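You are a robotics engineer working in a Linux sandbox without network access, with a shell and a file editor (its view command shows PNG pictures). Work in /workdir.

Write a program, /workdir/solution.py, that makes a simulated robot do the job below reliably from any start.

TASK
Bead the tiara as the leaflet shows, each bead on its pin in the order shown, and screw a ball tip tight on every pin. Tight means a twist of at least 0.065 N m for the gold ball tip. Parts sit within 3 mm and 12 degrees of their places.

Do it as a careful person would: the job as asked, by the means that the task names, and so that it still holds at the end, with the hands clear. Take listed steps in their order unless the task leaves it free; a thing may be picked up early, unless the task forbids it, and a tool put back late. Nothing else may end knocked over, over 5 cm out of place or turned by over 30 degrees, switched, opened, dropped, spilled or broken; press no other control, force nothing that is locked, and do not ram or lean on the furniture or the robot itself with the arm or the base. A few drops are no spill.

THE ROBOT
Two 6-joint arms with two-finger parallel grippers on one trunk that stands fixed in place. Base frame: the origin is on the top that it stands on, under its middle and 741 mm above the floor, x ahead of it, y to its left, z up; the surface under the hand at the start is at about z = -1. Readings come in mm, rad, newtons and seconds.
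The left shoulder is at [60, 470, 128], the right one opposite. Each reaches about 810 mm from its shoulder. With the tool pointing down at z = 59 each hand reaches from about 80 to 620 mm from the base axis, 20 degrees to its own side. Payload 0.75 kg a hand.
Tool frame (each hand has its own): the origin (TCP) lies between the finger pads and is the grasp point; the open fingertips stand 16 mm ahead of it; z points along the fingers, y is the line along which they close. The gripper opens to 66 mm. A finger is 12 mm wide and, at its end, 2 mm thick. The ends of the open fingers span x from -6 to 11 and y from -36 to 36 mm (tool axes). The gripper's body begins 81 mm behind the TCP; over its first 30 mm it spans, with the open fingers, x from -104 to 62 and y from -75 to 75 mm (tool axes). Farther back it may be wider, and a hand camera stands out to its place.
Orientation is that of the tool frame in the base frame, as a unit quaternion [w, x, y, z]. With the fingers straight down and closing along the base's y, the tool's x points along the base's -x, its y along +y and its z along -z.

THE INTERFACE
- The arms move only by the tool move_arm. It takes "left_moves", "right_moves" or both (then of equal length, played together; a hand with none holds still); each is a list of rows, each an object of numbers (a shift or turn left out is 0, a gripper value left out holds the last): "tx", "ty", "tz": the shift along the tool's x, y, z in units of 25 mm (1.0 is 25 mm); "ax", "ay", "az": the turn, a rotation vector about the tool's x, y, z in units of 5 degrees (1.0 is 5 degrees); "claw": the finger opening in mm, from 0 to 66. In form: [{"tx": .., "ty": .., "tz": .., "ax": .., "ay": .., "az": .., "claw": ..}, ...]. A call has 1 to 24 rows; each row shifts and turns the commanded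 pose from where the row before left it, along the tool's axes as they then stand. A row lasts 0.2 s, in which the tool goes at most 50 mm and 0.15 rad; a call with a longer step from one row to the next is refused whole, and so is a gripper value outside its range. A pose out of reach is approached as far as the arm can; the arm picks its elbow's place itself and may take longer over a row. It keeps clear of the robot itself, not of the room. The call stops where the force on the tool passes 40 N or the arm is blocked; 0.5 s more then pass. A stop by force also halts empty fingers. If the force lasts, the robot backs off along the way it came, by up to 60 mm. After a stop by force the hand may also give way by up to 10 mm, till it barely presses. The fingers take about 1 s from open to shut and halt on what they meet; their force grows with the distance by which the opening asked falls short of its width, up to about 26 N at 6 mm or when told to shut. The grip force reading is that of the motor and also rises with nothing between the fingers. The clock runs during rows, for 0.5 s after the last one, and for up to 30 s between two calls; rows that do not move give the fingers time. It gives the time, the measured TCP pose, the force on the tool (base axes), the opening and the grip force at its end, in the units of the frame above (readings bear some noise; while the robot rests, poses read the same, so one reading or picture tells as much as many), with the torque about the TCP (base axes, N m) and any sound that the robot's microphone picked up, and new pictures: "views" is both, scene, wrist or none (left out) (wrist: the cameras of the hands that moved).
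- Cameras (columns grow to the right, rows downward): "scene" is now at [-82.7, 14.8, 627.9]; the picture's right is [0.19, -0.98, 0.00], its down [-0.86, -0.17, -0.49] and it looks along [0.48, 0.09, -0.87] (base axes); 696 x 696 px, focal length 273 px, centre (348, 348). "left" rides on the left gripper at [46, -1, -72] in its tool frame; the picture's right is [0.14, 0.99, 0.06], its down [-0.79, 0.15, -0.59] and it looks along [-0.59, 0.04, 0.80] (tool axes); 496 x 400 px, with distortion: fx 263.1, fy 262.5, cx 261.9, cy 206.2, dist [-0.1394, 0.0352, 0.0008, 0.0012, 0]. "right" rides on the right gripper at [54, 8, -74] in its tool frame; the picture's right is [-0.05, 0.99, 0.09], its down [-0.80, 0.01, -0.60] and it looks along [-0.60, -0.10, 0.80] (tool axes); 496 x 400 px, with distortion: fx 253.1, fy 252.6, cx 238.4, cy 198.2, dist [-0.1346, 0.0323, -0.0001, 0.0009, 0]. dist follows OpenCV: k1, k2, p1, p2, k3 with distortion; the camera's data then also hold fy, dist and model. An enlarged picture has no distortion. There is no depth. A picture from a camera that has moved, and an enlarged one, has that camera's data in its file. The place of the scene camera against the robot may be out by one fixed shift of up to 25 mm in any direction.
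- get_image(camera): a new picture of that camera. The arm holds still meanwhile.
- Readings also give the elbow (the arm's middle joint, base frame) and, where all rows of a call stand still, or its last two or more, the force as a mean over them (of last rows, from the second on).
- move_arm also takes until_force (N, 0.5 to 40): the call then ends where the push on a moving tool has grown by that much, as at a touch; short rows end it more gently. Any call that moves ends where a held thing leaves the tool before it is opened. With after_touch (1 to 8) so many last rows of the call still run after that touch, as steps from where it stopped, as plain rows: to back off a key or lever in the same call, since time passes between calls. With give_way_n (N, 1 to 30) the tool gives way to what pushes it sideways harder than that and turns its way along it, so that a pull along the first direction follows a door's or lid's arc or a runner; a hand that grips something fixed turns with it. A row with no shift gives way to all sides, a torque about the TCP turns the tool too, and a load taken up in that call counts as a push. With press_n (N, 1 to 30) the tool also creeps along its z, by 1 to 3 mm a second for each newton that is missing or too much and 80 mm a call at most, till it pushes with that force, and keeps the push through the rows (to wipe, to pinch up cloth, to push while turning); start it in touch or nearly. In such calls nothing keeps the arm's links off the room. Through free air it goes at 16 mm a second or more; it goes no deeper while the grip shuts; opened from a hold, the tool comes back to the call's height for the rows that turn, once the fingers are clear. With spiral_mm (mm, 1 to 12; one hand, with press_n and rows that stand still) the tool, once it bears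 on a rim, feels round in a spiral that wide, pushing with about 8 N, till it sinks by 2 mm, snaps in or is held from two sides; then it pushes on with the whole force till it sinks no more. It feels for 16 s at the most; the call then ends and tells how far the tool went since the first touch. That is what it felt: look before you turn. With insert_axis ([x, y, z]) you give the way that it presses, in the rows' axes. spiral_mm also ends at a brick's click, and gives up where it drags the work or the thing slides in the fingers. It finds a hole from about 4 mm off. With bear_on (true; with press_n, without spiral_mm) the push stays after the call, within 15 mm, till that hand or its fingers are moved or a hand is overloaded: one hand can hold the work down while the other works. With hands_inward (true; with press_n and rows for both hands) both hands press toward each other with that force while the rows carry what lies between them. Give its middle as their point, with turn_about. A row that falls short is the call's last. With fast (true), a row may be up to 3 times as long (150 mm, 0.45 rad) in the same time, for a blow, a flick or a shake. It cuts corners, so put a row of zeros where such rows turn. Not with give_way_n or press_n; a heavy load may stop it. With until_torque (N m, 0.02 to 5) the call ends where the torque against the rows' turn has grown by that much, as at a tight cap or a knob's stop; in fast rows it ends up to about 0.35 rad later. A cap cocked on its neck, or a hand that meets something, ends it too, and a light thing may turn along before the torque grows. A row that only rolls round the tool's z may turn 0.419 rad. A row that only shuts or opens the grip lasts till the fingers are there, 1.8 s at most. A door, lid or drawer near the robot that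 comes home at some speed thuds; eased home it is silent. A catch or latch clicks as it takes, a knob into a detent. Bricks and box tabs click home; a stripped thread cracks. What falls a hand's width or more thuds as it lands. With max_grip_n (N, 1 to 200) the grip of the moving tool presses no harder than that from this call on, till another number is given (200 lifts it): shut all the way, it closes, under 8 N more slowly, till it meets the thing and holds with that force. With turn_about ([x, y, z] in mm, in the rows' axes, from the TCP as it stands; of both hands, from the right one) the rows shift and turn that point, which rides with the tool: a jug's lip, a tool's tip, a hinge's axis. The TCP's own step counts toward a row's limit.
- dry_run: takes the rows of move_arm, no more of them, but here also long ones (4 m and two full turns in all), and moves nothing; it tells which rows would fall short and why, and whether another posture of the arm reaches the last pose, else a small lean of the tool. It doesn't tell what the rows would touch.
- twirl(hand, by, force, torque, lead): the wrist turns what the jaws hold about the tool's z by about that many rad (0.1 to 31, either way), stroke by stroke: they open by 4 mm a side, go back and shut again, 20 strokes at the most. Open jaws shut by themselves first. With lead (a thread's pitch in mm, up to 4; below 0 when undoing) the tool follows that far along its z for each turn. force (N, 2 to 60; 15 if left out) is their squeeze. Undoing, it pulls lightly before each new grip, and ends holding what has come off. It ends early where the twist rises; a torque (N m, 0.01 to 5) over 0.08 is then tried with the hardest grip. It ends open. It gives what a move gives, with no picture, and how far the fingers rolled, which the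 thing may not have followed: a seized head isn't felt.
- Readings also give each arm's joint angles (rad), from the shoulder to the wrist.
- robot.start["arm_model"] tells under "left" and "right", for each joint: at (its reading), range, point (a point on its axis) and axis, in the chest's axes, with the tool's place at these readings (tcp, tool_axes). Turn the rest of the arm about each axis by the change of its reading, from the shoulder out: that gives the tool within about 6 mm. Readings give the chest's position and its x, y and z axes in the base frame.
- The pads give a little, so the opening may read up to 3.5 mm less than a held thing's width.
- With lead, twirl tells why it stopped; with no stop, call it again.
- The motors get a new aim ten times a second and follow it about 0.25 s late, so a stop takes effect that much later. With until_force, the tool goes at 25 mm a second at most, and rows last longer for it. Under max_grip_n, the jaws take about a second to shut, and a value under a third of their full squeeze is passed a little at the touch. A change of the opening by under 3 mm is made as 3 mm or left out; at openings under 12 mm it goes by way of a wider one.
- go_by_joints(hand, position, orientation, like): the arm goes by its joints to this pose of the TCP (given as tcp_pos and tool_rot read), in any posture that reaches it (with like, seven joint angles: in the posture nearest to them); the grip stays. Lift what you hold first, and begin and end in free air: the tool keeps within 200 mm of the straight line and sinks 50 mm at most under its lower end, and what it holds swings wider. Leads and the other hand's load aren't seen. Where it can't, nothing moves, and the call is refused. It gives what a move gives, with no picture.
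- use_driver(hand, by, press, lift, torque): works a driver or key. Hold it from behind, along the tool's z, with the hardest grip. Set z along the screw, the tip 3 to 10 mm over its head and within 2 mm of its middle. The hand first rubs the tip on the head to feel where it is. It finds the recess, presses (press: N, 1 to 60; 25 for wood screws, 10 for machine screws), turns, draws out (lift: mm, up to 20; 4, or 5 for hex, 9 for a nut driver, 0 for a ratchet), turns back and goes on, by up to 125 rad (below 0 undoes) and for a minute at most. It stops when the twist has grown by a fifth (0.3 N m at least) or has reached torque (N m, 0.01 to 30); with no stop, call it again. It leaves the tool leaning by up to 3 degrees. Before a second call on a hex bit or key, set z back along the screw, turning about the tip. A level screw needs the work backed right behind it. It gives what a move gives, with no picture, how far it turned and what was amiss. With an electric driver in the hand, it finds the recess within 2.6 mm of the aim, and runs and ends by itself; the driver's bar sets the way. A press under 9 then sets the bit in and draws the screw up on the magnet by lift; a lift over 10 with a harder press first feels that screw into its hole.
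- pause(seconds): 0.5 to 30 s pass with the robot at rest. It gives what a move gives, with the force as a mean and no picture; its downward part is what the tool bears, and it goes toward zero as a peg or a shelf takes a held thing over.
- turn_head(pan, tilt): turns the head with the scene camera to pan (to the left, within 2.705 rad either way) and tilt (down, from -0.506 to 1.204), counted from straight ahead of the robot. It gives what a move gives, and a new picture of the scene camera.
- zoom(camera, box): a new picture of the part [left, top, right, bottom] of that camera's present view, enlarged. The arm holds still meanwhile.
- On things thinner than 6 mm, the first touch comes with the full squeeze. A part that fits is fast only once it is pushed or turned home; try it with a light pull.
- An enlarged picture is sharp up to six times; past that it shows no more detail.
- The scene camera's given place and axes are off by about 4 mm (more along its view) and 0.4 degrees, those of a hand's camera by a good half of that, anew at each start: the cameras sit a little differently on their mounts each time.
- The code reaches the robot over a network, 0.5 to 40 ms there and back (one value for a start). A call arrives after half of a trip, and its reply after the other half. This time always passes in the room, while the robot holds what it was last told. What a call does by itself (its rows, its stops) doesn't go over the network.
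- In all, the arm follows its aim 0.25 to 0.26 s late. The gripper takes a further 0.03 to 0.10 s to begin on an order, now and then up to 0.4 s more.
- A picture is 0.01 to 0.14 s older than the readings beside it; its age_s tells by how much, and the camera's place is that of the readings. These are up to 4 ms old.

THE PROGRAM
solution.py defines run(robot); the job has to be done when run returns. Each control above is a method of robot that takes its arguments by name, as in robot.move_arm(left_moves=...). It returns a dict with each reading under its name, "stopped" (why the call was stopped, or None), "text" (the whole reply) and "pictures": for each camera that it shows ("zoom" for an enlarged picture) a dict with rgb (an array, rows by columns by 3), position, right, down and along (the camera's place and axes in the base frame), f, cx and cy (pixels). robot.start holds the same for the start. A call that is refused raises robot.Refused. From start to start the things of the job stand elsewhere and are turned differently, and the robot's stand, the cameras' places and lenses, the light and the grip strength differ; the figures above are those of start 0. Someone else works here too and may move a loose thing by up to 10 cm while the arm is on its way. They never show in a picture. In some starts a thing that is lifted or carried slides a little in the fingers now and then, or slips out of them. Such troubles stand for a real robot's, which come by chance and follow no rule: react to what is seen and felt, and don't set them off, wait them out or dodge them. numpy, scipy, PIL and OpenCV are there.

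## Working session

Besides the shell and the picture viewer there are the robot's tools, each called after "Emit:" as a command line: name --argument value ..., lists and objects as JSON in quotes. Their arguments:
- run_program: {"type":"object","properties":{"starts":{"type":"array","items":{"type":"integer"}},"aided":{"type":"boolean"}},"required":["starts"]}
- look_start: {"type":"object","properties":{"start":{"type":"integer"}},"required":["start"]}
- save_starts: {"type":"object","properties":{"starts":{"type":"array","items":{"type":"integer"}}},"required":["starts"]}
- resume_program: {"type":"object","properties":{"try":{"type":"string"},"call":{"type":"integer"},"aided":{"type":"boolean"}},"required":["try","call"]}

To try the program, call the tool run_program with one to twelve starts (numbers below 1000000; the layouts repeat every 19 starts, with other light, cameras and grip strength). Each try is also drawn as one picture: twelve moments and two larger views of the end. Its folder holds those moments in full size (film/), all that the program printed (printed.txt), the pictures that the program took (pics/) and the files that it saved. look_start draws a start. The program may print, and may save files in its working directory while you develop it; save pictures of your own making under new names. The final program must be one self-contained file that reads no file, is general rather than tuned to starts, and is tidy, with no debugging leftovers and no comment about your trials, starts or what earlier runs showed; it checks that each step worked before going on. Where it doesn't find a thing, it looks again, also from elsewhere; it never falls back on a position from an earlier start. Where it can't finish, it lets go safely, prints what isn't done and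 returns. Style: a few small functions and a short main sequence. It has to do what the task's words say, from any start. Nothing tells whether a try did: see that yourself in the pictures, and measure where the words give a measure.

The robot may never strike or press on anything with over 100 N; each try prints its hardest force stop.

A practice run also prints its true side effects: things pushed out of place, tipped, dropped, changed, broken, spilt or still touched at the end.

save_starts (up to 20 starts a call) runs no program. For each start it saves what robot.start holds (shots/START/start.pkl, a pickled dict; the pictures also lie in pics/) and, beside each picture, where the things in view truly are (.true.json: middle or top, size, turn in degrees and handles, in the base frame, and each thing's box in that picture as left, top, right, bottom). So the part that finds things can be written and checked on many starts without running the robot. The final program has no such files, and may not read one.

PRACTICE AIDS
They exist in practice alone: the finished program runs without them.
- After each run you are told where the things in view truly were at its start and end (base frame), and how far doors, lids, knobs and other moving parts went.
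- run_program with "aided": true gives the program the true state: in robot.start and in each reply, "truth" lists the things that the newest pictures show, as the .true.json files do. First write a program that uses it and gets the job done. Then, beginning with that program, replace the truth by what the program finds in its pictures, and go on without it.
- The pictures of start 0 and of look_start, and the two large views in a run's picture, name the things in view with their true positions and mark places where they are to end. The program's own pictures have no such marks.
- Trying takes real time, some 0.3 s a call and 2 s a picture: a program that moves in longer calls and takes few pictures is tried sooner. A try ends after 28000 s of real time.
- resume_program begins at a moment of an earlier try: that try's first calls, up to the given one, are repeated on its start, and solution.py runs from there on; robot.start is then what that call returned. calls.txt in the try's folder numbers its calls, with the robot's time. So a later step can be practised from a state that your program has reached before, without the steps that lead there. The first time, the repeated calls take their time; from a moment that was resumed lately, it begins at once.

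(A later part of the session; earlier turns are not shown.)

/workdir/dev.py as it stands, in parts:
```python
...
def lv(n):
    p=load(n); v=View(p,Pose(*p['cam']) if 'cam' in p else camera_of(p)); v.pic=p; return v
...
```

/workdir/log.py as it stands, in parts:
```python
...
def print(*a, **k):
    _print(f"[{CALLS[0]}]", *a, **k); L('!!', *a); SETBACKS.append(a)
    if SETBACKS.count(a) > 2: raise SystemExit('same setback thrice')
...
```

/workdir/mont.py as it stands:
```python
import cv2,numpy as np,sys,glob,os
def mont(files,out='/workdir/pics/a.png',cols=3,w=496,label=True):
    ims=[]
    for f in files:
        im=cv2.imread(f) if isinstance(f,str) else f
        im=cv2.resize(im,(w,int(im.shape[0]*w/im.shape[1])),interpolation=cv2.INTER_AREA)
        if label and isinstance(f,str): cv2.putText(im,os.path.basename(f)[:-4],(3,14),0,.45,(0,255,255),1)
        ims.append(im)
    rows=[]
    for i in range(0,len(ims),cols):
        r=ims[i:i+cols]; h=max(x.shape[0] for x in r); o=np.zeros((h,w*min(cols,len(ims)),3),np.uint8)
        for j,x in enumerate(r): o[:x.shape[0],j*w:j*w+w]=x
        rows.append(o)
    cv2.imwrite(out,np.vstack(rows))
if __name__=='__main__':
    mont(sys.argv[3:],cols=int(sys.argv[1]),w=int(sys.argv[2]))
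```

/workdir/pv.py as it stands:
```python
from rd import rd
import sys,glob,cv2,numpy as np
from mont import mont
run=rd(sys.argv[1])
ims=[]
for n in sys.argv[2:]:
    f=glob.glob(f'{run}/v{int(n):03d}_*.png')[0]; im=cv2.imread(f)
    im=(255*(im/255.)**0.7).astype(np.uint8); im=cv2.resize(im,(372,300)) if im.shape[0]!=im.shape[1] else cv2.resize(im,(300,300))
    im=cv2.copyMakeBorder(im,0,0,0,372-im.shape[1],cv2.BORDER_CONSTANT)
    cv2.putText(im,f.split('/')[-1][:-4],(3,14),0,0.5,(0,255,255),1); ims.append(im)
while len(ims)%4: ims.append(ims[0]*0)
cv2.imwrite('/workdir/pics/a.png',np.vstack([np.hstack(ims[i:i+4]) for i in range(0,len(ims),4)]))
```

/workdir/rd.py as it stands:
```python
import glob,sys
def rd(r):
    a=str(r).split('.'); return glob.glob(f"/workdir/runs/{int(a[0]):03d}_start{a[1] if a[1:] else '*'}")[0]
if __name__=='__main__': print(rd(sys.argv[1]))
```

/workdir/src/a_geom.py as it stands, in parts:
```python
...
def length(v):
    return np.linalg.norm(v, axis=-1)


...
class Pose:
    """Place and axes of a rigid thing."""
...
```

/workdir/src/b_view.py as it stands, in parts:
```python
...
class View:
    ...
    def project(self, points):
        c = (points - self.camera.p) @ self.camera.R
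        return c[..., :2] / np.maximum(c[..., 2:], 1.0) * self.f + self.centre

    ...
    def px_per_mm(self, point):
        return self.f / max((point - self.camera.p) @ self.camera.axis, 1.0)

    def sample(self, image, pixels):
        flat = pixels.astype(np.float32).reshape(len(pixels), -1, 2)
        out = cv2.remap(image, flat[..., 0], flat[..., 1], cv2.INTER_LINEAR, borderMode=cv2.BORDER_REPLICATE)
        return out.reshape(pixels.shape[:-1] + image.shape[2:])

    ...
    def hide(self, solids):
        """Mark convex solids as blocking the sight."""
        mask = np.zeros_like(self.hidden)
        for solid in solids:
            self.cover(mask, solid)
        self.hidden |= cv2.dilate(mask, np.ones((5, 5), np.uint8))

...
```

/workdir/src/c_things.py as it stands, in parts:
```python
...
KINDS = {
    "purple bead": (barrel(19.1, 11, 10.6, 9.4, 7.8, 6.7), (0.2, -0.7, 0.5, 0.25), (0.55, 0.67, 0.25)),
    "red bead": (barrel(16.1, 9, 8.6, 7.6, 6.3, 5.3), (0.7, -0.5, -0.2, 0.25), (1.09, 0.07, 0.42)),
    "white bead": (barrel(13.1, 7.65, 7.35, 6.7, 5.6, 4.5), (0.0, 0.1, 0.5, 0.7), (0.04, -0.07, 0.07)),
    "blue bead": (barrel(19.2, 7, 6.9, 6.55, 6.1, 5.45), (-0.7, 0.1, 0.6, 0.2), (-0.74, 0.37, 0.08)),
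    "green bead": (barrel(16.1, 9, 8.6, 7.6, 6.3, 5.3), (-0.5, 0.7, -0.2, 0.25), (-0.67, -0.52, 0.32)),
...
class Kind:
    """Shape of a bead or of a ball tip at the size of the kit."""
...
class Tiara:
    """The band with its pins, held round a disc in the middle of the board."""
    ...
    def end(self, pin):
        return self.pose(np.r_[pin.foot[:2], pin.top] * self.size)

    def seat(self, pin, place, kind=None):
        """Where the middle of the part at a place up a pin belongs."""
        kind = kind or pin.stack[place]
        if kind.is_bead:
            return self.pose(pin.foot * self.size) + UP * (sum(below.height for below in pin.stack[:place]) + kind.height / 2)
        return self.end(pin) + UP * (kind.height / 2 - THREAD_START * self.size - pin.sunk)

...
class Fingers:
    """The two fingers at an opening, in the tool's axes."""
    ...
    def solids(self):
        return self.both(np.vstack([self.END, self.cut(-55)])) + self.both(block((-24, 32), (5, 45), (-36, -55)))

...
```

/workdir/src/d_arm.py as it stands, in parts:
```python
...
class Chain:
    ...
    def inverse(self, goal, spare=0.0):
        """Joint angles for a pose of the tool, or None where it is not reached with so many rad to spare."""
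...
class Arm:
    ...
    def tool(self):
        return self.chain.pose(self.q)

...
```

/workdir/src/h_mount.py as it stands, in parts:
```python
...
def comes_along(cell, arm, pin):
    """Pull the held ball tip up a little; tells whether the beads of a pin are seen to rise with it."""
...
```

```bash
cd /workdir && python3 pv.py 36.43 133 134 135 136 137 138 151 152 153 154 155 156 && cat src/d_arm.py
```

```text
# ---------------------------------------------------------------- the arms

SIX = [0, 1, 3, 4, 5, 6]  # which of the seven readings belong to real joints
PARK = {"left": (170, 390, 170), "right": (192, -445, 170)}
WAYPOINTS = np.array([(230, 200, 170), (130, 200, 170), (200, 280, 70)])


class Chain:
    """Kinematics of one arm whose joints read short by the given offsets."""

    def __init__(self, start, side, offsets=0.0):
        model, chest = start["arm_model"][side], UP * start["chest position"][2]
        self.at, self.limits = np.array(model["at"])[SIX] - offsets, np.array(model["range"])[SIX]
        self.points, self.axes = np.array(model["point"])[SIX] + chest, unit(np.array(model["axis"])[SIX])
        self.tool = Pose(model["tcp"] + chest, turn(rotvec(np.array(model["tool_axes"]).T)))
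        self.shoulder, self.sense = self.points[1], np.sign(self.axes[5] @ self.tool.axis)

    def forward(self, q):
        """The tool's pose and its Jacobian."""
        R, shift, axes, points = np.eye(3), np.zeros(3), [], []
        for axis, point, change in zip(self.axes, self.points, q - self.at):
            axes.append(R @ axis)
            points.append(R @ point + shift)
            R = R @ turn(axis * change)
            shift = points[-1] - R @ point
        tool, axes = Pose(shift, R) * self.tool, np.array(axes)
        return tool, np.vstack([np.cross(axes, tool.p - np.array(points)).T, axes.T])

    def pose(self, q):
        return self.forward(q)[0]

    def elbow(self, q):
        swing, lean = (turn(axis * change) for axis, change in zip(self.axes[:2], q - self.at))
        return self.shoulder + swing @ lean @ (self.points[2] - self.shoulder)

    def inverse(self, goal, spare=0.0):
        """Joint angles for a pose of the tool, or None where it is not reached with so many rad to spare."""
        wrist, home = goal.p - goal.axis * length(self.tool.p - self.points[4]) - self.shoulder, self.points[4] - self.shoulder
        if not 200 < length(wrist) < 600:
            return None
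        swing = (np.arctan2(wrist[1], wrist[0]) - np.arctan2(home[1], home[0])) * self.axes[0, 2]
        q = np.array([self.at[0] + swing, 0.2, 1.4, 0.0, 1.5, 0.0])
        between = self.pose(q).R.T @ goal.R
        q[5] = np.arctan2(between[1, 0] - between[0, 1], between[0, 0] + between[1, 1]) * self.sense
        for _ in range(25):
            tool, J = self.forward(q)
            step = np.linalg.solve(J, np.r_[goal.p - tool.p, rotvec(goal.R @ tool.R.T)])
            q += step * min(1, 0.4 / (abs(step).max() + 1e-12))
            if abs(step).max() < 1e-4:
                q[5] = (q[5] + np.pi) % (2 * np.pi) - np.pi
                room = min(*q - self.limits[:, 0], *self.limits[:, 1] - q, q[2] - 0.48, 1.73 - abs(q[3]), q[4] - 0.27)
                return q if room > 0.05 + spare else None
        return None


class Arm:
    """One arm with its hand and camera; it moves along joint paths and allows for the joints' friction."""

    def __init__(self, robot, side):
        self.robot, self.side, self.lens = robot, side, robot.start["pictures"][side]
        self.nominal = self.chain = Chain(robot.start, side)
        self.read(robot.start)
        self.aim, self.eye, self.eye_share = self.q, self.tool.inverse() * camera_of(self.lens), 0.6
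        self.held, self.grey, outward = None, np.zeros(2), [1, 1 if side == "left" else -1, 1]
        self.park, *self.waypoints = (self.nominal.inverse(Pose(point, pointing_down(0))) for point in [PARK[side], *WAYPOINTS * outward])

    @property
    def tool(self):
        return self.chain.pose(self.q)

    def cloud(self, opening, laden=False):
        """Points on the hand in the tool's axes, and the margin that each needs."""
        fingers, across = Fingers(opening), np.linspace(0, 1, 3)[:, None, None]
        sections = np.array([fingers.cut(z) for z in range(15, -40, -5)])
        sections = (sections[:, :2].reshape(-1, 3) * across + sections[:, 2:].reshape(-1, 3) * (1 - across)).reshape(-1, 3)
        points = np.vstack([*fingers.both(sections), *fingers.both(block((-24, 32), (4, 28), (-36, -62), spacing=20)),
                            block((-24, 27), (-76, 76), (-64, -100), spacing=20), block((-104, -45), (-25, 25), (-86, -145), spacing=26),
                            self.eye(block((-14, 14), (-14, 14), (-28, 2), spacing=16)), block((-36, 36), (-36, 36), (-115, -235), spacing=40)])
        if laden and self.held:
            points = np.vstack([points, self.held.pose(self.held.kind.solid[::4])])
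        return points, 0.5 + 0.07 * np.maximum(15 - points[:, 2], 0)

    def raised(self, q, rise):
        """Joint angles with the hand higher by that much: straight up, or else swung up at the shoulder."""
        tool, J = self.chain.forward(q)
        above = self.chain.inverse(tool.moved(UP * rise))
        if above is not None and abs(above - q).max() < 1.2:
            return above
        return q + np.eye(6)[1] * rise * np.sign(J[2, 1]) / max(abs(J[2, 1]), 250)

    def read(self, reply):
        """Take the joint angles that agree best with all readings of a reply."""
        q = np.array(reply[self.side + "_joint angles"])[SIX]
        tool, J = self.nominal.forward(q)
        axes = Rotation.from_quat(np.roll(reply[self.side + "_tool_rot"], -1)).as_matrix()
        weight = 1 / np.repeat([0.15, 0.001], 3)
        miss = np.r_[reply[self.side + "_tcp_pos"] - tool.p, rotvec(axes @ tool.R.T)] * weight
        self.q = q + np.linalg.lstsq(np.vstack([J * weight[:, None], np.eye(6) / 0.0006]), np.r_[miss, np.zeros(6)], rcond=None)[0]
        self.opening, self.reply = reply[self.side + "_gripper_width"], reply

    def slack(self, q):
        """By how much the command has to lead each joint: its sag and its friction."""
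        reach = length((self.nominal.pose(q).p - self.nominal.shoulder)[:2])
        return np.array([0, 15 - 0.062 * reach, 0, 0, 0, 0]) / 1e3, np.array([1.2, 2.5 + 0.023 * reach, 6.5, 3.5, 2.5, 2]) / 1e3

    def rows(self, a, b, speed):
        """Rows of move_arm that take the command from joint angles a to b."""
        for count in range(1, 200):
            poses = [self.nominal.pose(q) for q in np.linspace(a, b, count + 1)]
            steps = [before.inverse() * after for before, after in zip(poses, poses[1:])]
            steps = np.array([np.r_[step.p / 25, np.degrees(rotvec(step.R)) / 5] for step in steps])
            if length(steps[:, :3]).max() * 25 < speed * 0.2 and length(steps[:, 3:]).max() < 1.6:
                break
        return [dict(zip(("tx", "ty", "tz", "ax", "ay", "az"), step.tolist())) for step in steps]

    def play(self, rows, **options):
        """Run rows; tells whether a twist that was asked for ended them."""
        for i in range(0, len(rows), 24):
            self.read(self.robot.move_arm(**{self.side + "_moves": rows[i:i + 24]}, **options))
            if self.reply["stopped"]:
                self.aim = self.q
                if "torque grew" not in self.reply["stopped"]:
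                    raise Setback(f"the {self.side} arm was {self.reply['stopped']}")
                return True
        return False

    def follow(self, path, speed=200, opening=None, touching=False):
        """Move through a list of joint angles; the fingers go to the given opening meanwhile."""
        before = last = self.q
        lag, rows = self.aim - self.q, []
        for goal in path:
            sag, friction = self.slack(goal)
            way = np.where(abs(goal - last) > 8e-4, np.sign(goal - last), 0)
            lag = np.where(way != 0, sag + way * friction, lag)
            for aim, pace in [(last + lag, 200)] * (speed < 100) + [(goal + lag, speed)]:
                rows, self.aim = rows + self.rows(self.aim, aim, pace), aim
            before, last = last, goal
        if opening is not None:
            rows[0]["claw"] = float(opening)
        self.play(rows + [{}])
        if not touching:
            likely = np.where((self.q - before) * way > 0.003, lag, np.clip(self.aim - self.q, sag - friction, sag + friction))
            self.aim = self.aim + (self.q + likely - self.aim) * (0.5 if speed < 100 else 0.9)

    def glide(self, goal, speed=50, **options):
        """Move the tool straight to a pose nearby."""
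        now = self.tool
        twist, count = rotvec(goal.R @ now.R.T), 1 + int(length(goal.p - now.p) / 40)
        path = [self.chain.inverse(now.moved((goal.p - now.p) * t, twist * t)) for t in np.arange(1, count + 1) / count]
        if any(q is None or abs(q[5] - self.q[5]) > np.pi for q in path):
            raise Setback(f"a pose is out of the {self.side} arm's reach")
        self.follow(path, speed, **options)

    def rise(self, height):
        self.glide(self.tool.moved(UP * height))

    def roll(self, by, **options):
        """Turn the hand about the tool's z; tells how far it got and whether the twist stopped it."""
        count, before = 1 + int(abs(by) / 0.28), self.q[5]
        self.aim = self.aim + np.eye(6)[5] * by * self.chain.sense
        stopped = self.play([{"az": float(np.degrees(by / count) / 5)}] * count, **options)
        return (self.q[5] - before) * self.chain.sense, stopped

    def grip(self, opening):
        self.play([{"claw": float(opening)}])

    def look(self, point, radius):
        """A view of what lies round a point, with the fingers marked as hiding."""
        view = enlarge(self.robot, self.side, self.lens, self.tool * self.eye, point, radius)
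        view.hide(self.tool(solid) for solid in Fingers(self.opening).solids())
        return view
```

View /workdir/pics/a.png

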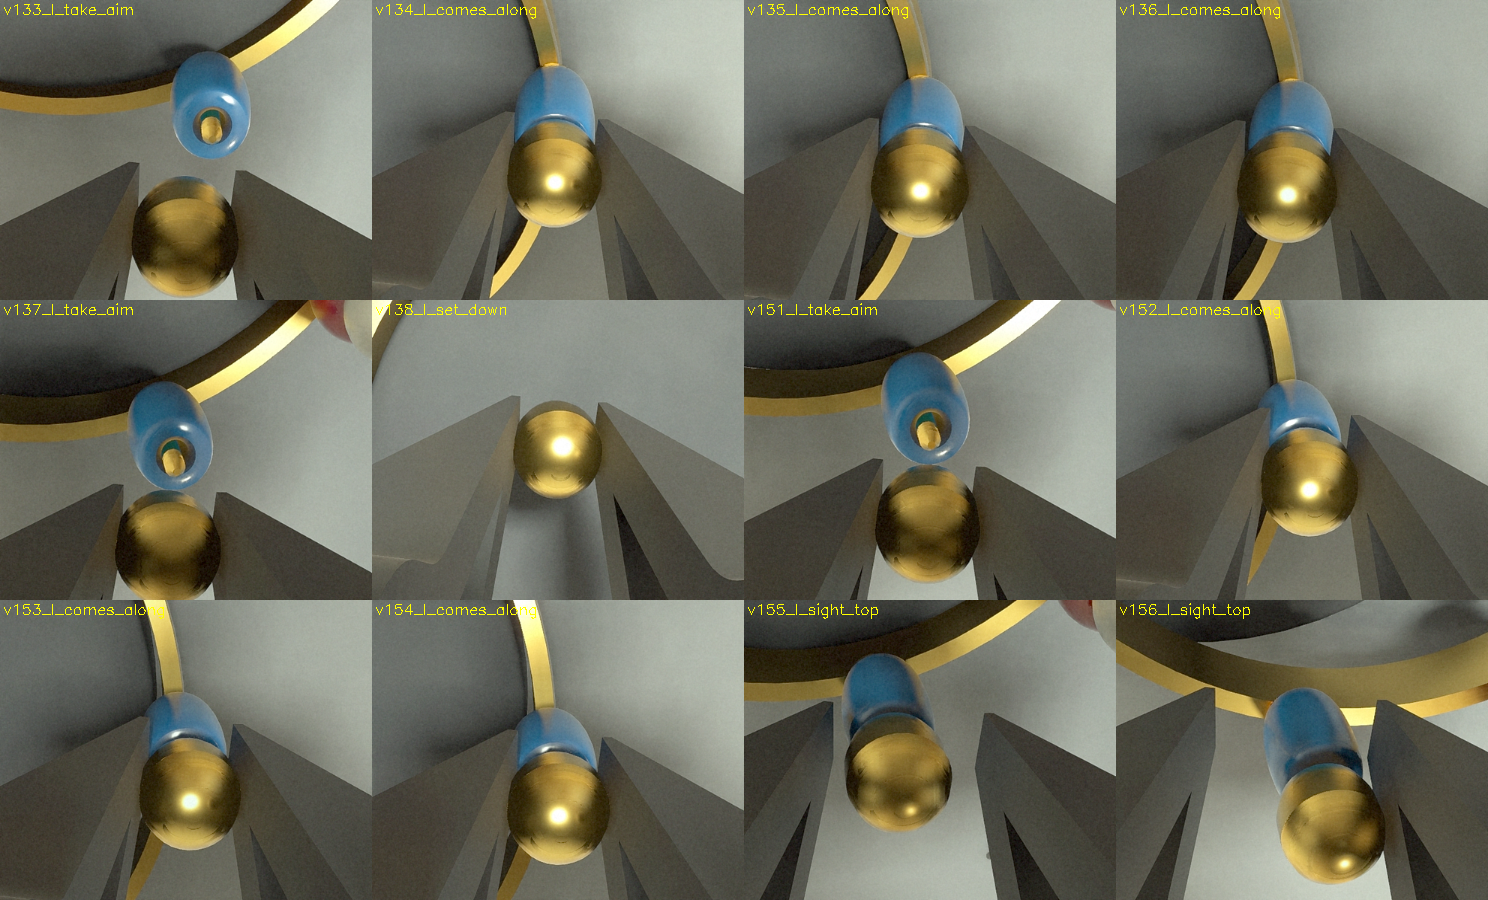

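```bash
cd /workdir && grep -h "along" runs/03[2-6]*/log.txt | sed -E 's/ +/ /g' | awk '{print $5}' | sort | uniq -c; grep -A1 "along False" runs/0[23]*/log.txt | sed -E 's/ +/ /g; s/runs.//; s/.log.txt//' | cut -c1-170; cat rp.py; cat dev.py
```

```text
      1 False
     93 True
027_start0:[667 v150 1330s] along False [-1.1 -0.9 2.5] F [2.1, -1.7, -4.7] true[-1.4 -0.6 1.5] tilt 2 yaw -83.0
027_start0-[667 v150 1330s] start False off [ 0.8 -0.3 0.6]
--
036_start43:[589 v136 1418s] along False [-1. -2.3 6.8] F [2.6, -5.7, -5.6] true[-6.5 -2.3 1.4] tilt 4 yaw -86.0
036_start43-[589 v136 1418s] start False off [ 0.5 0.1 -0.6]
from rd import rd
# replay watch / sight_top views of a run through the present code
from col import *
run=sys.argv[1]; lo,hi=(int(x) for x in sys.argv[2:4]) if len(sys.argv)>2 else (0,9999); d=rd(run)
c=Cell(FakeRobot(d+'/start.pkl')); part=None; out=[]
azel=lambda a:f"{np.degrees(angle(a,UP)):.0f}/{np.degrees(np.arctan2(a[1],a[0])):.0f}"
for v in views(run):
    p=v.pic
    if p['caller'] not in('watch','sight_top') or not lo<=int(v.name[1:4])<=hi: continue
    T=p['tiara']; c.tiara.pose=c.bench.kit=Pose(T[0],T[1]); c.tiara.size=T[2]; K={n:Kind(n,T[2]) for n in KINDS}
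    for pin,s in zip(c.tiara.pins,T[3]): pin.stack=[K[n] for n in s]
    arm=c.arms[p['side']=='right']; arm.grey=p['grey']; arm.look=lambda *a:v
    if p['caller']=='sight_top':
        pin=min(c.tiara.pins,key=lambda q:length((c.tiara.end(q)-p['point'])[:2])); r=sight_top(c,arm,pin)
        if r is None: print('\n',v.name,pin.stack[-1].name,'NOT ON',end='')
        continue
    t=truth_at(v,p['point'],25)
    if not t: continue
    if part is None or part.kind.name!=kname(t['name']) or length(part.pose.p-p['point'])>25 or len(part.sightings)>3: part=Part(K[kname(t['name'])],p['point']); print('\n',v.name[:4],part.kind.name,t.get('tilt'),t['yaw']-90,end=': ')
    ok=watch(c,arm,part); print(f"{azel(part.pose.axis)} L{part.lead:.2f}" if ok else 'MISS',(np.subtract(t['centre'],part.pose.p)).round(0),end=' | ')
import glob,os,sys,pickle,time
for f in sorted(glob.glob('/workdir/src/*.py')): exec(compile(open(f).read(),f,'exec'))
np.set_printoptions(precision=2, suppress=True, linewidth=160)
from mont import mont
def load(n):
    p=pickle.load(open(n+'.pkl','rb')); p['rgb']=cv2.imread(n+'.png')[:,:,::-1].copy(); return p
def lv(n):
    p=load(n); v=View(p,Pose(*p['cam']) if 'cam' in p else camera_of(p)); v.pic=p; return v
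class FakeRobot:
    def __init__(s,path): s.start=pickle.load(open(path,'rb'))
def draw(view,thing=None,pose=None,reach=3,k=2,crop=None,gamma=1,im=None):
    if im is None:
        im=cv2.resize(np.clip(np.exp(view.log)-15,0,255)[:,:,::-1],None,fx=k,fy=k,interpolation=cv2.INTER_CUBIC)
        im=(255*(np.clip(im,0,255)/255.)**gamma).astype(np.uint8).copy()
    if thing is None: return im
    pts,nrm,tn=thing.outline(view,pose); u=view.project(pts)
    if len(u):
        m,s=view.edges(u,nrm,tn,reach)
        for p,a,b in zip(u,m,s): cv2.circle(im,tuple(int(round(x*16)) for x in (p+.5)*k-.5),16,(0,255,0) if abs(a)<1 and b>.05 else (255,0,255),-1,cv2.LINE_AA,4)
    if crop is not None and len(u):
        c=((u.max(0)+u.min(0))/2*k); h=(u.max(0)-u.min(0)).max()*k*crop/2
        im=cv2.getRectSubPix(im,(int(2*h),int(2*h)),(float(c[0]),float(c[1])))
    return im
```

```bash
cd /workdir && cat src/b_view.py src/c_things.py
```

```text
# ---------------------------------------------------------------- pictures

def contrast(jump, tint):
    """How well a jump in log colour suits an edge; tint weighs red, green, blue and any change."""
    tint = np.asarray(tint, np.float32)
    return (jump * tint[..., :3]).sum(-1) + tint[..., 3] * length(jump)


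def hue(colours):
    """Red and blue against green, of a list of log colours."""
    return np.median(colours[:, ::2] - colours[:, 1:2], axis=0)


def camera_of(picture):
    return Pose(picture["position"], turn(rotvec(np.array([picture[k] for k in ("right", "down", "along")]).T)))


def enlarge(robot, name, lens, camera, point, radius):
    """A view of what lies within a radius of a point, from a camera with the given lens and pose."""
    x, y, depth = camera.inverse()(point)
    at, (k1, k2) = np.array([x, y]) / depth, lens.get("dist", (0, 0))[:2]
    size, spread = np.array(lens["rgb"].shape[1::-1]), min(at @ at, 2.0)
    half = size / 2 / np.clip(size[1] / 2 * depth / (lens["f"] * radius), 1.02, 6)
    middle = np.clip(at * (1 + k1 * spread + k2 * spread ** 2) * lens["f"] + [lens["cx"], lens["cy"]], half, size - half)
    return View(robot.zoom(camera=name, box=np.r_[middle - half, middle + half].tolist())["pictures"]["zoom"], camera)


class View:
    """A picture without distortion, and the pose of its camera."""

    def __init__(self, picture, camera):
        self.camera, self.f, self.centre = camera, picture["f"], np.array([picture["cx"], picture["cy"]]) - 0.5
        self.log = cv2.GaussianBlur(np.log(picture["rgb"].astype(np.float32) + 15), (0, 0), 0.8)
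        self.hidden = np.zeros(self.log.shape[:2], np.uint8)

    def project(self, points):
        c = (points - self.camera.p) @ self.camera.R
        return c[..., :2] / np.maximum(c[..., 2:], 1.0) * self.f + self.centre

    def at_height(self, pixel, z):
        ray = self.camera.R @ np.r_[(pixel - self.centre) / self.f, 1.0]
        return self.camera.p + ray * (z - self.camera.p[2]) / min(ray[2], -1e-3)

    def px_per_mm(self, point):
        return self.f / max((point - self.camera.p) @ self.camera.axis, 1.0)

    def sample(self, image, pixels):
        flat = pixels.astype(np.float32).reshape(len(pixels), -1, 2)
        out = cv2.remap(image, flat[..., 0], flat[..., 1], cv2.INTER_LINEAR, borderMode=cv2.BORDER_REPLICATE)
        return out.reshape(pixels.shape[:-1] + image.shape[2:])

    def shows(self, pixels, margin=2):
        return ((pixels > margin) & (pixels < np.array(self.hidden.shape[::-1]) - 1 - margin)).all(-1)

    def cover(self, mask, solid):
        pixels = self.project(solid[(solid - self.camera.p) @ self.camera.axis > 10])
        if len(pixels) > 2:
            cv2.fillConvexPoly(mask, cv2.convexHull(np.round(np.clip(pixels, -30000, 30000) * 8).astype(np.int32)), 255, shift=3)

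    def hide(self, solids):
        """Mark convex solids as blocking the sight."""
        mask = np.zeros_like(self.hidden)
        for solid in solids:
            self.cover(mask, solid)
        self.hidden |= cv2.dilate(mask, np.ones((5, 5), np.uint8))

    def outline(self, solids, tint, covers=()):
        """Points on the free silhouette of convex solids, each with its outward normal in the picture and its tint."""
        mask, points, normals = self.hidden.copy(), [], []
        for solid in [*solids, *covers]:
            self.cover(mask, solid)
        for solid in solids:
            pixels = self.project(solid)
            ring = cv2.convexHull(pixels.astype(np.float32), returnPoints=False)[:, 0]
            ring = np.r_[ring, ring[0]]
            sides = np.diff(pixels[ring], axis=0)
            run = np.r_[0, np.cumsum(length(sides))]
            count = int(np.clip(run[-1] / 4, 12, 160))
            at = (np.arange(count) + 0.5) * run[-1] / count
            points.append(np.array([np.interp(at, run, solid[ring, k]) for k in range(3)]).T)
            normals.append(unit(sides[np.searchsorted(run, at) - 1][:, ::-1] * [1, -1]))
        points, normals = np.vstack(points), np.vstack(normals)
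        pixels = self.project(points)
        free = self.shows(pixels) & (self.sample(mask, pixels + 2.5 * normals) == 0)
        return points[free], normals[free], np.tile(tint, (free.sum(), 1))

    def edges(self, pixels, normals, tints, reach):
        """For each outline point the offset of the best edge along its normal, and that edge's strength."""
        steps = np.arange(-np.ceil(reach) - 2, np.ceil(reach) + 2.5, 0.5)
        colours = self.sample(self.log, pixels[:, None] + normals[:, None] * steps[:, None])
        strength, steps = np.maximum(contrast(colours[:, :-4] - colours[:, 4:], tints[:, None]), 0), steps[2:-2]
        peak = (strength[:, 1:-1] >= strength[:, :-2]) & (strength[:, 1:-1] >= strength[:, 2:])
        liking = np.sqrt(strength[:, 1:-1]) * peak * np.exp(-0.5 * (steps[1:-1] / reach) ** 2)
        best, each = liking.argmax(1) + 1, np.arange(len(pixels))
        a, b, c = (strength[each, best + k] for k in (-1, 0, 1))
        return steps[best] + 0.25 * np.clip((a - c) / (a - 2 * b + c - 1e-6), -1, 1), b * (liking.max(1) > 0)

    def fit(self, thing, pose, reaches, doubt):
        """Move a thing's pose till its outline lies on edges; also tells the share of it that does.

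        reaches are search widths in px; doubt is how far the pose may be out along and about its own axes.
        """
        axes = np.kron(np.eye(2), pose.R)
        total, stiffness, share = np.zeros(6), axes / np.square(doubt) @ axes.T, 0.0
        for reach in reaches:
            points, normals, tints = thing.outline(self, pose)
            if len(points) < 10:
                return pose, 0.0
            miss, strength = self.edges(self.project(points), normals, tints, reach)
            c = self.camera.inverse()(points)
            slope = np.c_[normals, -(normals * c[:, :2]).sum(1) / c[:, 2]] * (self.f / c[:, 2:]) @ self.camera.R.T
            J, step = np.c_[slope, np.cross(points - pose.p, slope)], np.zeros(6)
            trust = strength ** 2 / (strength ** 2 + 0.05 ** 2)
            for width in (reach, reach / 2, reach / 3):
                weight = trust / (1 + ((miss - J @ step) / width) ** 2) ** 2 / (2 + reach) ** 2
                step = np.linalg.solve(J.T @ (J * weight[:, None]) + stiffness, J.T @ (weight * miss) - stiffness @ total)
            pose, total = pose.moved(step[:3], step[3:]), total + step
            share = np.mean(trust * np.exp(-0.5 * ((miss - J @ step) / (0.45 * reach)) ** 2))
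        return pose, share

    def align(self, thing, pose, reach, plane=np.eye(3)[:2]):
        """Shift a thing's pose in a plane, by up to reach mm, to where its outline matches best."""
        points, normals, tints = thing.outline(self, pose)
        if len(points) < 10:
            return pose
        scale, thin = self.px_per_mm(pose.p), slice(None, None, len(points) // 200 + 1)
        stride = max(1.0, reach * scale / 35)
        smooth, span = cv2.GaussianBlur(self.log, (0, 0), 0.6 * stride), np.arange(-reach, reach, stride / scale)
        shifts = np.array(list(product(span, span))) @ plane
        at, across = self.project(points[thin, None] + shifts), normals[thin, None] * stride
        jump = self.sample(smooth, at - across) - self.sample(smooth, at + across)
        return pose.moved(shifts[(np.tanh(contrast(jump, tints[thin, None]) / 0.25) * self.shows(at)).sum(0).argmax()])


# ---------------------------------------------------------------- shapes of the things

GOLD = (0.6, 0.3, -0.9, 0.15)
THREAD_START = 2.8  # how far a pin's end goes into a ball tip before the thread takes
THREAD_RUN = 2.0  # how much farther it goes till the tip is tight
PITCH = 0.8


def barrel(height, *radii):
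    """Profile of a bead, from its radii between the middle and an end."""
    half = list(zip(radii, np.array([0, 0.4, 0.7, 0.9, 1]) * height / 2))
    return half + [(r, -z) for r, z in half[1:]]


# For each kind of part: its profile about its middle, the tint of its edge, and its looks (red and blue against green, shine).
KINDS = {
    "purple bead": (barrel(19.1, 11, 10.6, 9.4, 7.8, 6.7), (0.2, -0.7, 0.5, 0.25), (0.55, 0.67, 0.25)),
    "red bead": (barrel(16.1, 9, 8.6, 7.6, 6.3, 5.3), (0.7, -0.5, -0.2, 0.25), (1.09, 0.07, 0.42)),
    "white bead": (barrel(13.1, 7.65, 7.35, 6.7, 5.6, 4.5), (0.0, 0.1, 0.5, 0.7), (0.04, -0.07, 0.07)),
    "blue bead": (barrel(19.2, 7, 6.9, 6.55, 6.1, 5.45), (-0.7, 0.1, 0.6, 0.2), (-0.74, 0.37, 0.08)),
    "green bead": (barrel(16.1, 9, 8.6, 7.6, 6.3, 5.3), (-0.5, 0.7, -0.2, 0.25), (-0.67, -0.52, 0.32)),
    "yellow bead": (barrel(13.1, 7.65, 7.35, 6.7, 5.6, 4.5), GOLD, (0.23, -1.16, 0.44)),
    "ball tip": ([(4.5, -7.7), (6.3, -5.2), (7, -2.8), (7, 1.8), (6.3, 4.4), (4.1, 6.8), (1.5, 7.7)], GOLD, (0.27, -0.72, 0.63)),
}


class Kind:
    """Shape of a bead or of a ball tip at the size of the kit."""

    def __init__(self, name, size):
        profile, self.tint, self.looks = KINDS[name]
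        self.name, self.is_bead, self.solid = name, name.endswith("bead"), lathe(profile) * size
        self.radius, self.height = self.solid[:, 0].max(), np.ptp(self.solid[:, 2])
        self.reach, self.bore = max(self.radius, self.height / 2), (3.2 if self.is_bead else 2.2) * size

    def depth(self, axis):
        """How far it reaches below its middle when its axis points that way."""
        return -(self.solid @ standing(axis)[2]).min()

    def rim(self, view, pose, radius):
        """A circle round the hole that faces the camera, if one does."""
        facing = unit(view.camera.p - pose.p) @ pose.axis
        if (abs(facing) if self.is_bead else -facing) > 0.3:
            return pose(lathe([(radius * self.bore, np.sign(facing) * self.height / 2)], 24))

    def crease(self, view, pose):
        """The stretch in sight of the line where a ball tip's dome meets its body."""
        outward = lathe([(1, 0)], 64) @ pose.R.T
        points = pose.p + self.radius * (outward + 0.25 * pose.axis)
        pixels = view.project(points)
        normals = unit((view.project(points + np.cross(outward, pose.axis)) - pixels)[:, ::-1] * [1, -1])
        seen = ((unit(view.camera.p - points) * outward).sum(1) > 0.2) & (view.sample(view.hidden, pixels) == 0)
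        return points[seen], normals[seen], np.tile([0, 0, 0, 0.4], (seen.sum(), 1))

    def outline(self, view, pose):
        lines, rim = [view.outline([pose(self.solid)], self.tint)], self.rim(view, pose, 1)
        if rim is not None:
            rim, outward, tints = view.outline([rim], self.tint)
            lines.append((rim, -outward, tints))
        if not self.is_bead:
            lines.append(self.crease(view, pose))
        return [np.vstack(column) for column in zip(*lines)]

    def marks_show(self, view, pose):
        """Above 0 where hole and crease are seen as they should be at this pose, below 0 where they are missing."""
        score, scale = 0.0, view.px_per_mm(pose.p)
        if self.rim(view, pose, 1) is not None:
            hole, face = (view.sample(view.log, view.project(self.rim(view, pose, radius))[None]).max(2) for radius in (0.6, 1.3))
            score += np.tanh(np.median(face - hole) / 0.3) - 0.4
        points, normals, tints = self.crease(view, pose)
        if not self.is_bead and len(points) > 5:
            miss, strength = view.edges(view.project(points), normals, tints, 0.8 * scale)
            score += np.mean(np.tanh(strength / 0.06) * np.exp(-0.5 * (miss / scale / 0.3) ** 2)) - 0.5
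        return score

    def rests(self):
        """The directions in which its axis may point when it lies loose."""
        leans = np.radians([70, 90] if self.is_bead else [83, 106])
        lying = [level(a) * np.sin(lean) + UP * np.cos(lean) for lean in leans for a in range(0, 360, 15)]
        return np.array([UP] + (lying[:36] if self.is_bead else lying + [-UP]))

    def fit(self, view, pose, doubt, sway):
        """Fit a pose that may be out by so many mm along its axes, and by sway rad."""
        reaches = [reach * view.px_per_mm(pose.p) for reach in (4, 3, 2, 1.5, 1, 0.7, 0.5, 0.4) if reach <= max(doubt)]
        return view.fit(self, pose, reaches, [*doubt, sway, sway, 0.001])

    def colour_shows(self, view, pixel, scale, grey, expected):
        """Whether the colour round a pixel is this kind's; where it is expected, it may be paled by reflections."""
        rings = np.multiply.outer([0, 0.15, 0.3, 0.45, 0.6, 0.7], lathe([(1, 0)], 16)[:, :2])
        colours = view.sample(view.log, pixel + rings * self.radius * scale)
        body, own, white = colours[3:].reshape(-1, 3), self.looks[:2], self.name == "white bead"
        seen = hue(body) - grey
        if expected:
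            return length(seen) < 0.38 if white else unit(seen) @ unit(own) > 0.75 and length(seen) > 0.22 * length(own)
        looks = np.r_[seen, 0.4 * (colours[:5, :, 2].max() - np.median(body[:, 2]))]
        if white:
            return length(looks - self.looks) < 0.15 and np.median(body) > np.median(view.log[::8, ::8].max(2)) - 0.42
        nearest = min((angle(looks, KINDS[name][2]), name) for name in KINDS if name != "white bead")
        return nearest[1] == self.name and nearest[0] < 0.45 and length(looks) > 0.62 * length(self.looks)

    def spots(self, view, point, grey, expected):
        """Strength and pixel of each place where the kind shows; point is one at about that distance."""
        scale, ring, rim = view.px_per_mm(point), lathe([(1, 0)], 16)[:, :2], 20
        small = cv2.GaussianBlur(cv2.resize(view.log, None, fx=1 / scale, fy=1 / scale, interpolation=cv2.INTER_AREA), (0, 0), 0.7)
        padded, (rows, columns) = np.pad(small, ((rim, rim), (rim, rim), (0, 0)), "edge"), small.shape[:2]
        inside, outside = ([padded[y:y + rows, x:x + columns] for x, y in np.round(ring * radius + rim).astype(int)]
                           for radius in (0.65 * self.radius, 1.3 * self.reach + 1.5))
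        jumps = np.sort([contrast(a - b, self.tint) for a, b in zip(inside, outside)], axis=0)
        score = cv2.GaussianBlur(jumps[2:8].mean(0), (0, 0), 1.2)
        for y, x in np.argwhere((score == cv2.dilate(score, np.ones((15, 15)))) & (score > 0.2)):
            pixel = (np.array([x, y]) + 0.5) * scale - 0.5
            in_sight = view.shows(pixel, 0.5 * self.radius * scale) and not view.hidden[int(pixel[1]), int(pixel[0])]
            if in_sight and self.colour_shows(view, pixel, scale, grey, expected):
                yield score[y, x], pixel


class Part:
    """A loose part, the close views of it, how well its shape fits the best of them, and by how much its pose leads any other."""

    def __init__(self, kind, point):
        self.kind, self.pose, self.sightings, self.likeness, self.lead = kind, Pose(point), [], 0.0, 0.0

    def learn(self, view, pixel):
        """Improve the pose by a close view in which the part shows at about a pixel; tells whether its shape is there."""
        kind, rests = self.kind, self.kind.rests()
        start = view.at_height(pixel, self.pose.p[2])
        pose, share = best(kind.fit(view, Pose(start, standing(axis)), [25] * 3, 0.05) for axis in rests)
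        if share < 0.3:
            return False
        self.likeness = max(self.likeness, share)
        self.intersect(self.sightings + [(view, pose)])
        starts = [(view, view.at_height(view.project(pose.p), self.pose.p[2])) for view, pose in self.sightings]
        fits = [[(view, *kind.fit(view, Pose(start, standing(axis)), [3] * 3, 0.05)) for view, start in starts] for axis in rests]
        votes = np.array([sum(share + 0.3 * kind.marks_show(view, pose) for view, pose, share in each) for each in fits])
        votes[0] += 0.04 * len(starts)
        rest = votes.argmax()
        alike = abs(rests @ rests[rest]) if kind.is_bead else rests @ rests[rest]
        self.lead = votes[rest] - votes[alike < 0.8].max()
        self.intersect([(view, kind.fit(view, pose, [2] * 3, 0.2)[0] if rest else Pose(pose.p)) for view, pose, _ in fits[rest]])
        return True

    def intersect(self, sightings):
        """Take the pose that agrees best with those seen in some views; later views count more."""
        rays = [unit(pose.p - view.camera.p) for view, pose in sightings]
        weights = [(np.eye(3) - 0.99 * np.outer(ray, ray)) * 2 ** i for i, ray in enumerate(rays)]
        middle = np.linalg.solve(sum(weights), sum(weight @ pose.p for weight, (_, pose) in zip(weights, sightings)))
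        self.pose, self.sightings = Pose(middle, standing(unit(sum(pose.axis for _, pose in sightings)))), sightings


class Pin:
    """A pin of the tiara, the kinds that are on it from the band up, and how far its ball tip is screwed down."""

    def __init__(self, name, bearing, top):
        self.name, self.foot, self.top = name, -68 * level(-bearing) + UP * 18.5, top
        self.stack, self.sunk = [], 0.0


class Tiara:
    """The band with its pins, held round a disc in the middle of the board."""

    def __init__(self):
        self.size, self.pose = 1.0, Pose([290, 15, 5])
        self.pins = [Pin(*pin) for pin in (("left outer", 68.1, 42.2), ("left inner", 33.9, 52.6), ("centre", 0, 91.5),
                                           ("right inner", -33.9, 52.6), ("right outer", -68.1, 42.2))]

    def end(self, pin):
        return self.pose(np.r_[pin.foot[:2], pin.top] * self.size)

    def seat(self, pin, place, kind=None):
        """Where the middle of the part at a place up a pin belongs."""
        kind = kind or pin.stack[place]
        if kind.is_bead:
            return self.pose(pin.foot * self.size) + UP * (sum(below.height for below in pin.stack[:place]) + kind.height / 2)
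        return self.end(pin) + UP * (kind.height / 2 - THREAD_START * self.size - pin.sunk)

    def pull(self, pin, seen):
        """Bring a pin under a point; the band turns round its disc more easily than it slides."""
        before, after = self.end(pin) - self.pose.p, seen - self.pose.p
        self.pose = self.pose.moved(0, UP * np.cross(before, after)[2] / (before[:2] @ after[:2]))
        self.pose = self.pose.moved((seen - self.end(pin)) * [1, 1, 0])

    def worn(self):
        """Solids a little larger than the parts on the pins."""
        return [kind.solid * 1.1 + self.seat(pin, i) for pin in self.pins for i, kind in enumerate(pin.stack)]

    def grey(self, view, pose):
        """The hue of the board round the band."""
        pixels = view.project(pose(lathe([(85, 0), (95, 0)]) * self.size))
        return hue(view.sample(view.log, pixels[view.shows(pixels) & (view.sample(view.hidden, pixels) == 0)]))

    def outline(self, view, pose):
        eye, solids = pose.inverse()(view.camera.p) / self.size, []
        for pin in self.pins:
            rise = pin.top - pin.foot[2]
            solids += [lathe([(4.7, 0), (4.7, -3.8)], 20) + pin.foot, lathe([(1.55, 0), (1.55, rise - 2), (0.7, rise)], 12) + pin.foot]
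        for start in range(-120, 120, 8):
            wall = [(70.2, 0)] if eye @ -level(start + 4) > 70 else []
            solids.append(np.array([-r * level(a) + UP * z for a in (start, start + 8) for r, z in [(65.8, 14.6), (70.2, 14.6)] + wall]))
        return view.outline([pose(solid * self.size) for solid in solids], GOLD, [(pose * self.pose.inverse())(solid) for solid in self.worn()])


class Thread:
    """The bright threaded stretch of a pin; its pose is that of the pin's end."""

    def __init__(self, size):
        self.solid = lathe([(1.65, -5.4), (1.65, -2.1), (0.8, -0.4)], 20) * size

    def outline(self, view, pose):
        return view.outline([pose(self.solid)], (0.7, 0.4, -0.6, 0.0))


class Leaflet:
    """The leaning card behind the board; its pose is that of the middle of its foot."""

    half_width, height, lean = 210, 260, 0.577

    def __init__(self):
        self.pose, corners = Pose([500, 0, 0]), block((0, 0), (-self.half_width, self.half_width), (0, self.height), spacing=30)
        self.solid = corners + np.outer(corners[:, 2], [self.lean, 0, 0])

    def outline(self, view, pose):
        return view.outline([pose(self.solid)], (0.0, 0.1, 0.4, 0.3))


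class Fingers:
    """The two fingers at an opening, in the tool's axes."""

    END = np.array([[8.2, 0, 15], [8.2, 1.7, 15], [-1.6, 0, 15], [-1.6, 1.7, 15]])
    ROOT = np.array([[15.4, 3, -20], [15.4, 16.5, -20], [-13.5, 3.1, -20], [-13.5, 16.5, -20]])

    def __init__(self, opening):
        self.opening = opening

    def both(self, points):
        return [(points + [0, self.opening / 2, 0]) * [1, side, 1] for side in (1, -1)]

    def cut(self, z):
        return self.END + (self.ROOT - self.END) * (15 - z) / 35

    def solids(self):
        return self.both(np.vstack([self.END, self.cut(-55)])) + self.both(block((-24, 32), (5, 45), (-36, -55)))

    def outline(self, view, pose):
        line = view.outline([pose(solid) for solid in self.both(np.vstack([self.END, self.ROOT]))], (-0.33, -0.33, -0.33, 0.1))
        near_end = pose.inverse()(line[0])[:, 2] > -12
        return [column[near_end] for column in line]
```

```bash
cd /workdir && cat col.py | head -30; cat > al.py <<'E'
from rd import rd
from col import *
rows=[]
for d in sorted(glob.glob('/workdir/runs/'+sys.argv[1]+'*')):
    fs=sorted(glob.glob(d+'/v*comes_along.pkl')); seqs=[]
    for f in fs:
        n=int(os.path.basename(f)[1:4])
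        if seqs and seqs[-1][-1][0]==n-1: seqs[-1].append((n,f))
        else: seqs.append([(n,f)])
    out=[]
    for s in seqs:
        b=lv(s[0][1][:-4]); p=b.pic; T=p['tiara']; t=Tiara(); t.pose=Pose(T[0],T[1]); t.size=T[2]; K={n:Kind(n,T[2]) for n in KINDS}
        for pin,st in zip(t.pins,T[3]): pin.stack=[K[n] for n in st]
        pin=min(t.pins,key=lambda q:length(t.end(q)-p['point'])); tool=Pose(*p['tool'])
        b.hide(tool(x) for x in Fingers(p['opening']).solids())
        for n,f in s[1:]:
            a=lv(f[:-4]); h=a.pic['held']; b.hide([(tool*Pose(h[1],h[2]))(K[h[0]].solid*1.05)])
            beads=np.vstack([k.solid+t.seat(pin,i) for i,k in enumerate(pin.stack)][-2:]); beads=beads[b.sample(b.hidden,b.project(beads))==0]
            col=b.sample(b.log,b.project(beads)); car=(a.camera*b.camera.inverse())(beads)
            l,c=(length(a.sample(a.log,a.project(x))-col).mean() for x in (beads,car))
            par=length(a.project(beads)-a.project(car)).mean()/a.px_per_mm(beads[0])
            out.append(f"{pin.name[0]}{pin.name.split()[-1][0]} {l/c:.1f}/{par:.1f}")
    print(os.path.basename(d),' | '.join(out))
E
python3 al.py '03[3-6]'
```

```text
from rd import rd
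from dev import *
def views(run,pat='[lr]_*'):
    d=rd(run)
    for f in sorted(glob.glob(f'{d}/v???_{pat}.pkl')):
        v=lv(f[:-4]); v.name=f.split('/')[-1][:-4]; v.hidden=np.unpackbits(v.pic['hidden'])[:v.hidden.size].reshape(v.hidden.shape)*255; yield v
def kname(n): return next((k for k in KINDS if n.endswith(k)),None)
def truth_at(v,point,r=14):
    ts=[t for t in v.pic['truth'] or [] if kname(t['name']) and length(np.subtract(t['centre'],point))<r]
    return min(ts,key=lambda t:length(np.subtract(t['centre'],point)),default=None)
if __name__=='__main__':
  for v in views(sys.argv[1]):
    p=v.pic
    if p['caller'] not in('watch','sight_top'): continue
    t=truth_at(v,p['point'],20)
    if not t: continue
    k=Kind(kname(t['name']),p['tiara'][2]); b=t['box'] if 'box' in t else None
    pose=v.align(k,Pose(p['point']),8,v.camera.R.T[:2]); pixel=v.project(pose.p); scale=v.px_per_mm(pose.p)
    rings = np.multiply.outer([0, 0.15, 0.3, 0.45, 0.6, 0.7], lathe([(1, 0)], 16)[:, :2])
    colours = v.sample(v.log, pixel + rings * k.radius * scale); body=colours[3:].reshape(-1,3)
    looks = np.r_[hue(body) - p['grey'], 0.4 * (colours[:5, :, 2].max() - np.median(body[:, 2]))]
    print(v.name,k.name.split()[0],*looks.round(2),round(angle(looks,k.looks),2),round(length(looks)/length(k.looks),2),k.colour_shows(v,pixel,scale,p["grey"],False))
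033_start13 li 3.7/1.7 | ri 1.0/0.2 | ri 3.9/3.9 | ro 2.4/2.3 | lo 6.3/2.5 | cc 1.6/1.3
034_start40 li 5.8/1.1 | ri 3.3/3.7 | ro 1.0/0.9 | ro 1.3/5.1 | lo 1.2/1.4 | lo 1.4/3.0 | cc 1.8/1.6
034_start55 li 12.8/2.9 | ri 2.0/1.2 | ro 1.6/1.7 | lo 6.5/2.3
034_start56 
035_start38 li 3.7/1.5 | ri 2.4/3.4 | ro 1.2/5.6 | ro 1.1/9.4 | lo 1.5/1.4 | cc 2.2/5.3
035_start39 li 3.3/1.3 | ri 4.6/2.1 | ro 5.8/3.0 | lo 3.3/1.9 | cc 3.5/2.8
035_start41 li 4.3/1.7 | ri 1.7/1.9 | ro 1.3/3.1 | lo 2.2/1.6 | cc 1.0/0.1 | cc 1.6/1.5
035_start42 li 5.2/2.6 | ri 1.2/0.7 | ri 2.2/5.6 | ro 2.1/5.9 | lo 1.1/1.0 | lo 1.0/2.2 | cc 3.7/1.6
035_start44 li 2.9/2.2 | ri 2.2/1.3 | ro 1.4/2.6 | lo 1.6/2.1 | cc 2.6/2.9
035_start75 
036_start43 li 6.4/2.0 | ri 4.2/1.6 | ro 1.7/3.6 | lo 1.0/1.3 | lo 0.8/2.1 | lo 0.9/1.4 | lo 1.0/3.6
036_start46 li 11.0/3.0 | ri 0.9/0.2 | ri 4.9/2.7 | ro 2.5/1.9 | lo 2.9/1.8 | cc 8.3/2.4
036_start47 li 10.4/2.7 | ri 3.0/4.0 | ro 3.3/3.4 | lo 1.7/1.6 | cc 2.4/1.8
036_start48 li 1.5/0.8 | ri 2.5/1.3 | ro 1.4/3.0 | lo 1.6/2.7 | cc 6.5/1.7
036_start49 li 2.0/1.1 | ri 2.9/3.6 | ro 2.6/2.9 | lo 1.4/1.6 | cc 4.5/2.9
036_start50 li 11.0/2.3 | ri 0.8/0.3 | ri 2.4/2.3 | ro 1.6/1.6 | lo 4.9/2.6 | cc 5.5/2.0
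036_start52 li 10.3/4.5 | ri 2.9/2.4 | ro 3.1/4.1 | lo 2.7/1.5 | cc 1.4/1.3
036_start53 li 6.5/1.4 | ri 3.9/1.8 | ro 2.7/2.3 | lo 2.1/1.4 | cc 2.4/0.6
036_start54 li 3.4/2.5 | ri 1.4/0.4 | ro 1.5/1.9 | lo 3.5/1.6 | cc 2.3/1.4
036_start74 li 2.8/2.4 | ri 2.7/1.2 | ro 2.1/1.1 | lo 1.5/2.2 | cc 9.1/2.0
036_start94 li 3.9/1.1 | ri 5.2/3.3 | ro 1.3/0.9 | ro 1.3/5.1 | lo 2.9/1.6 | cc 2.2/2.1
```

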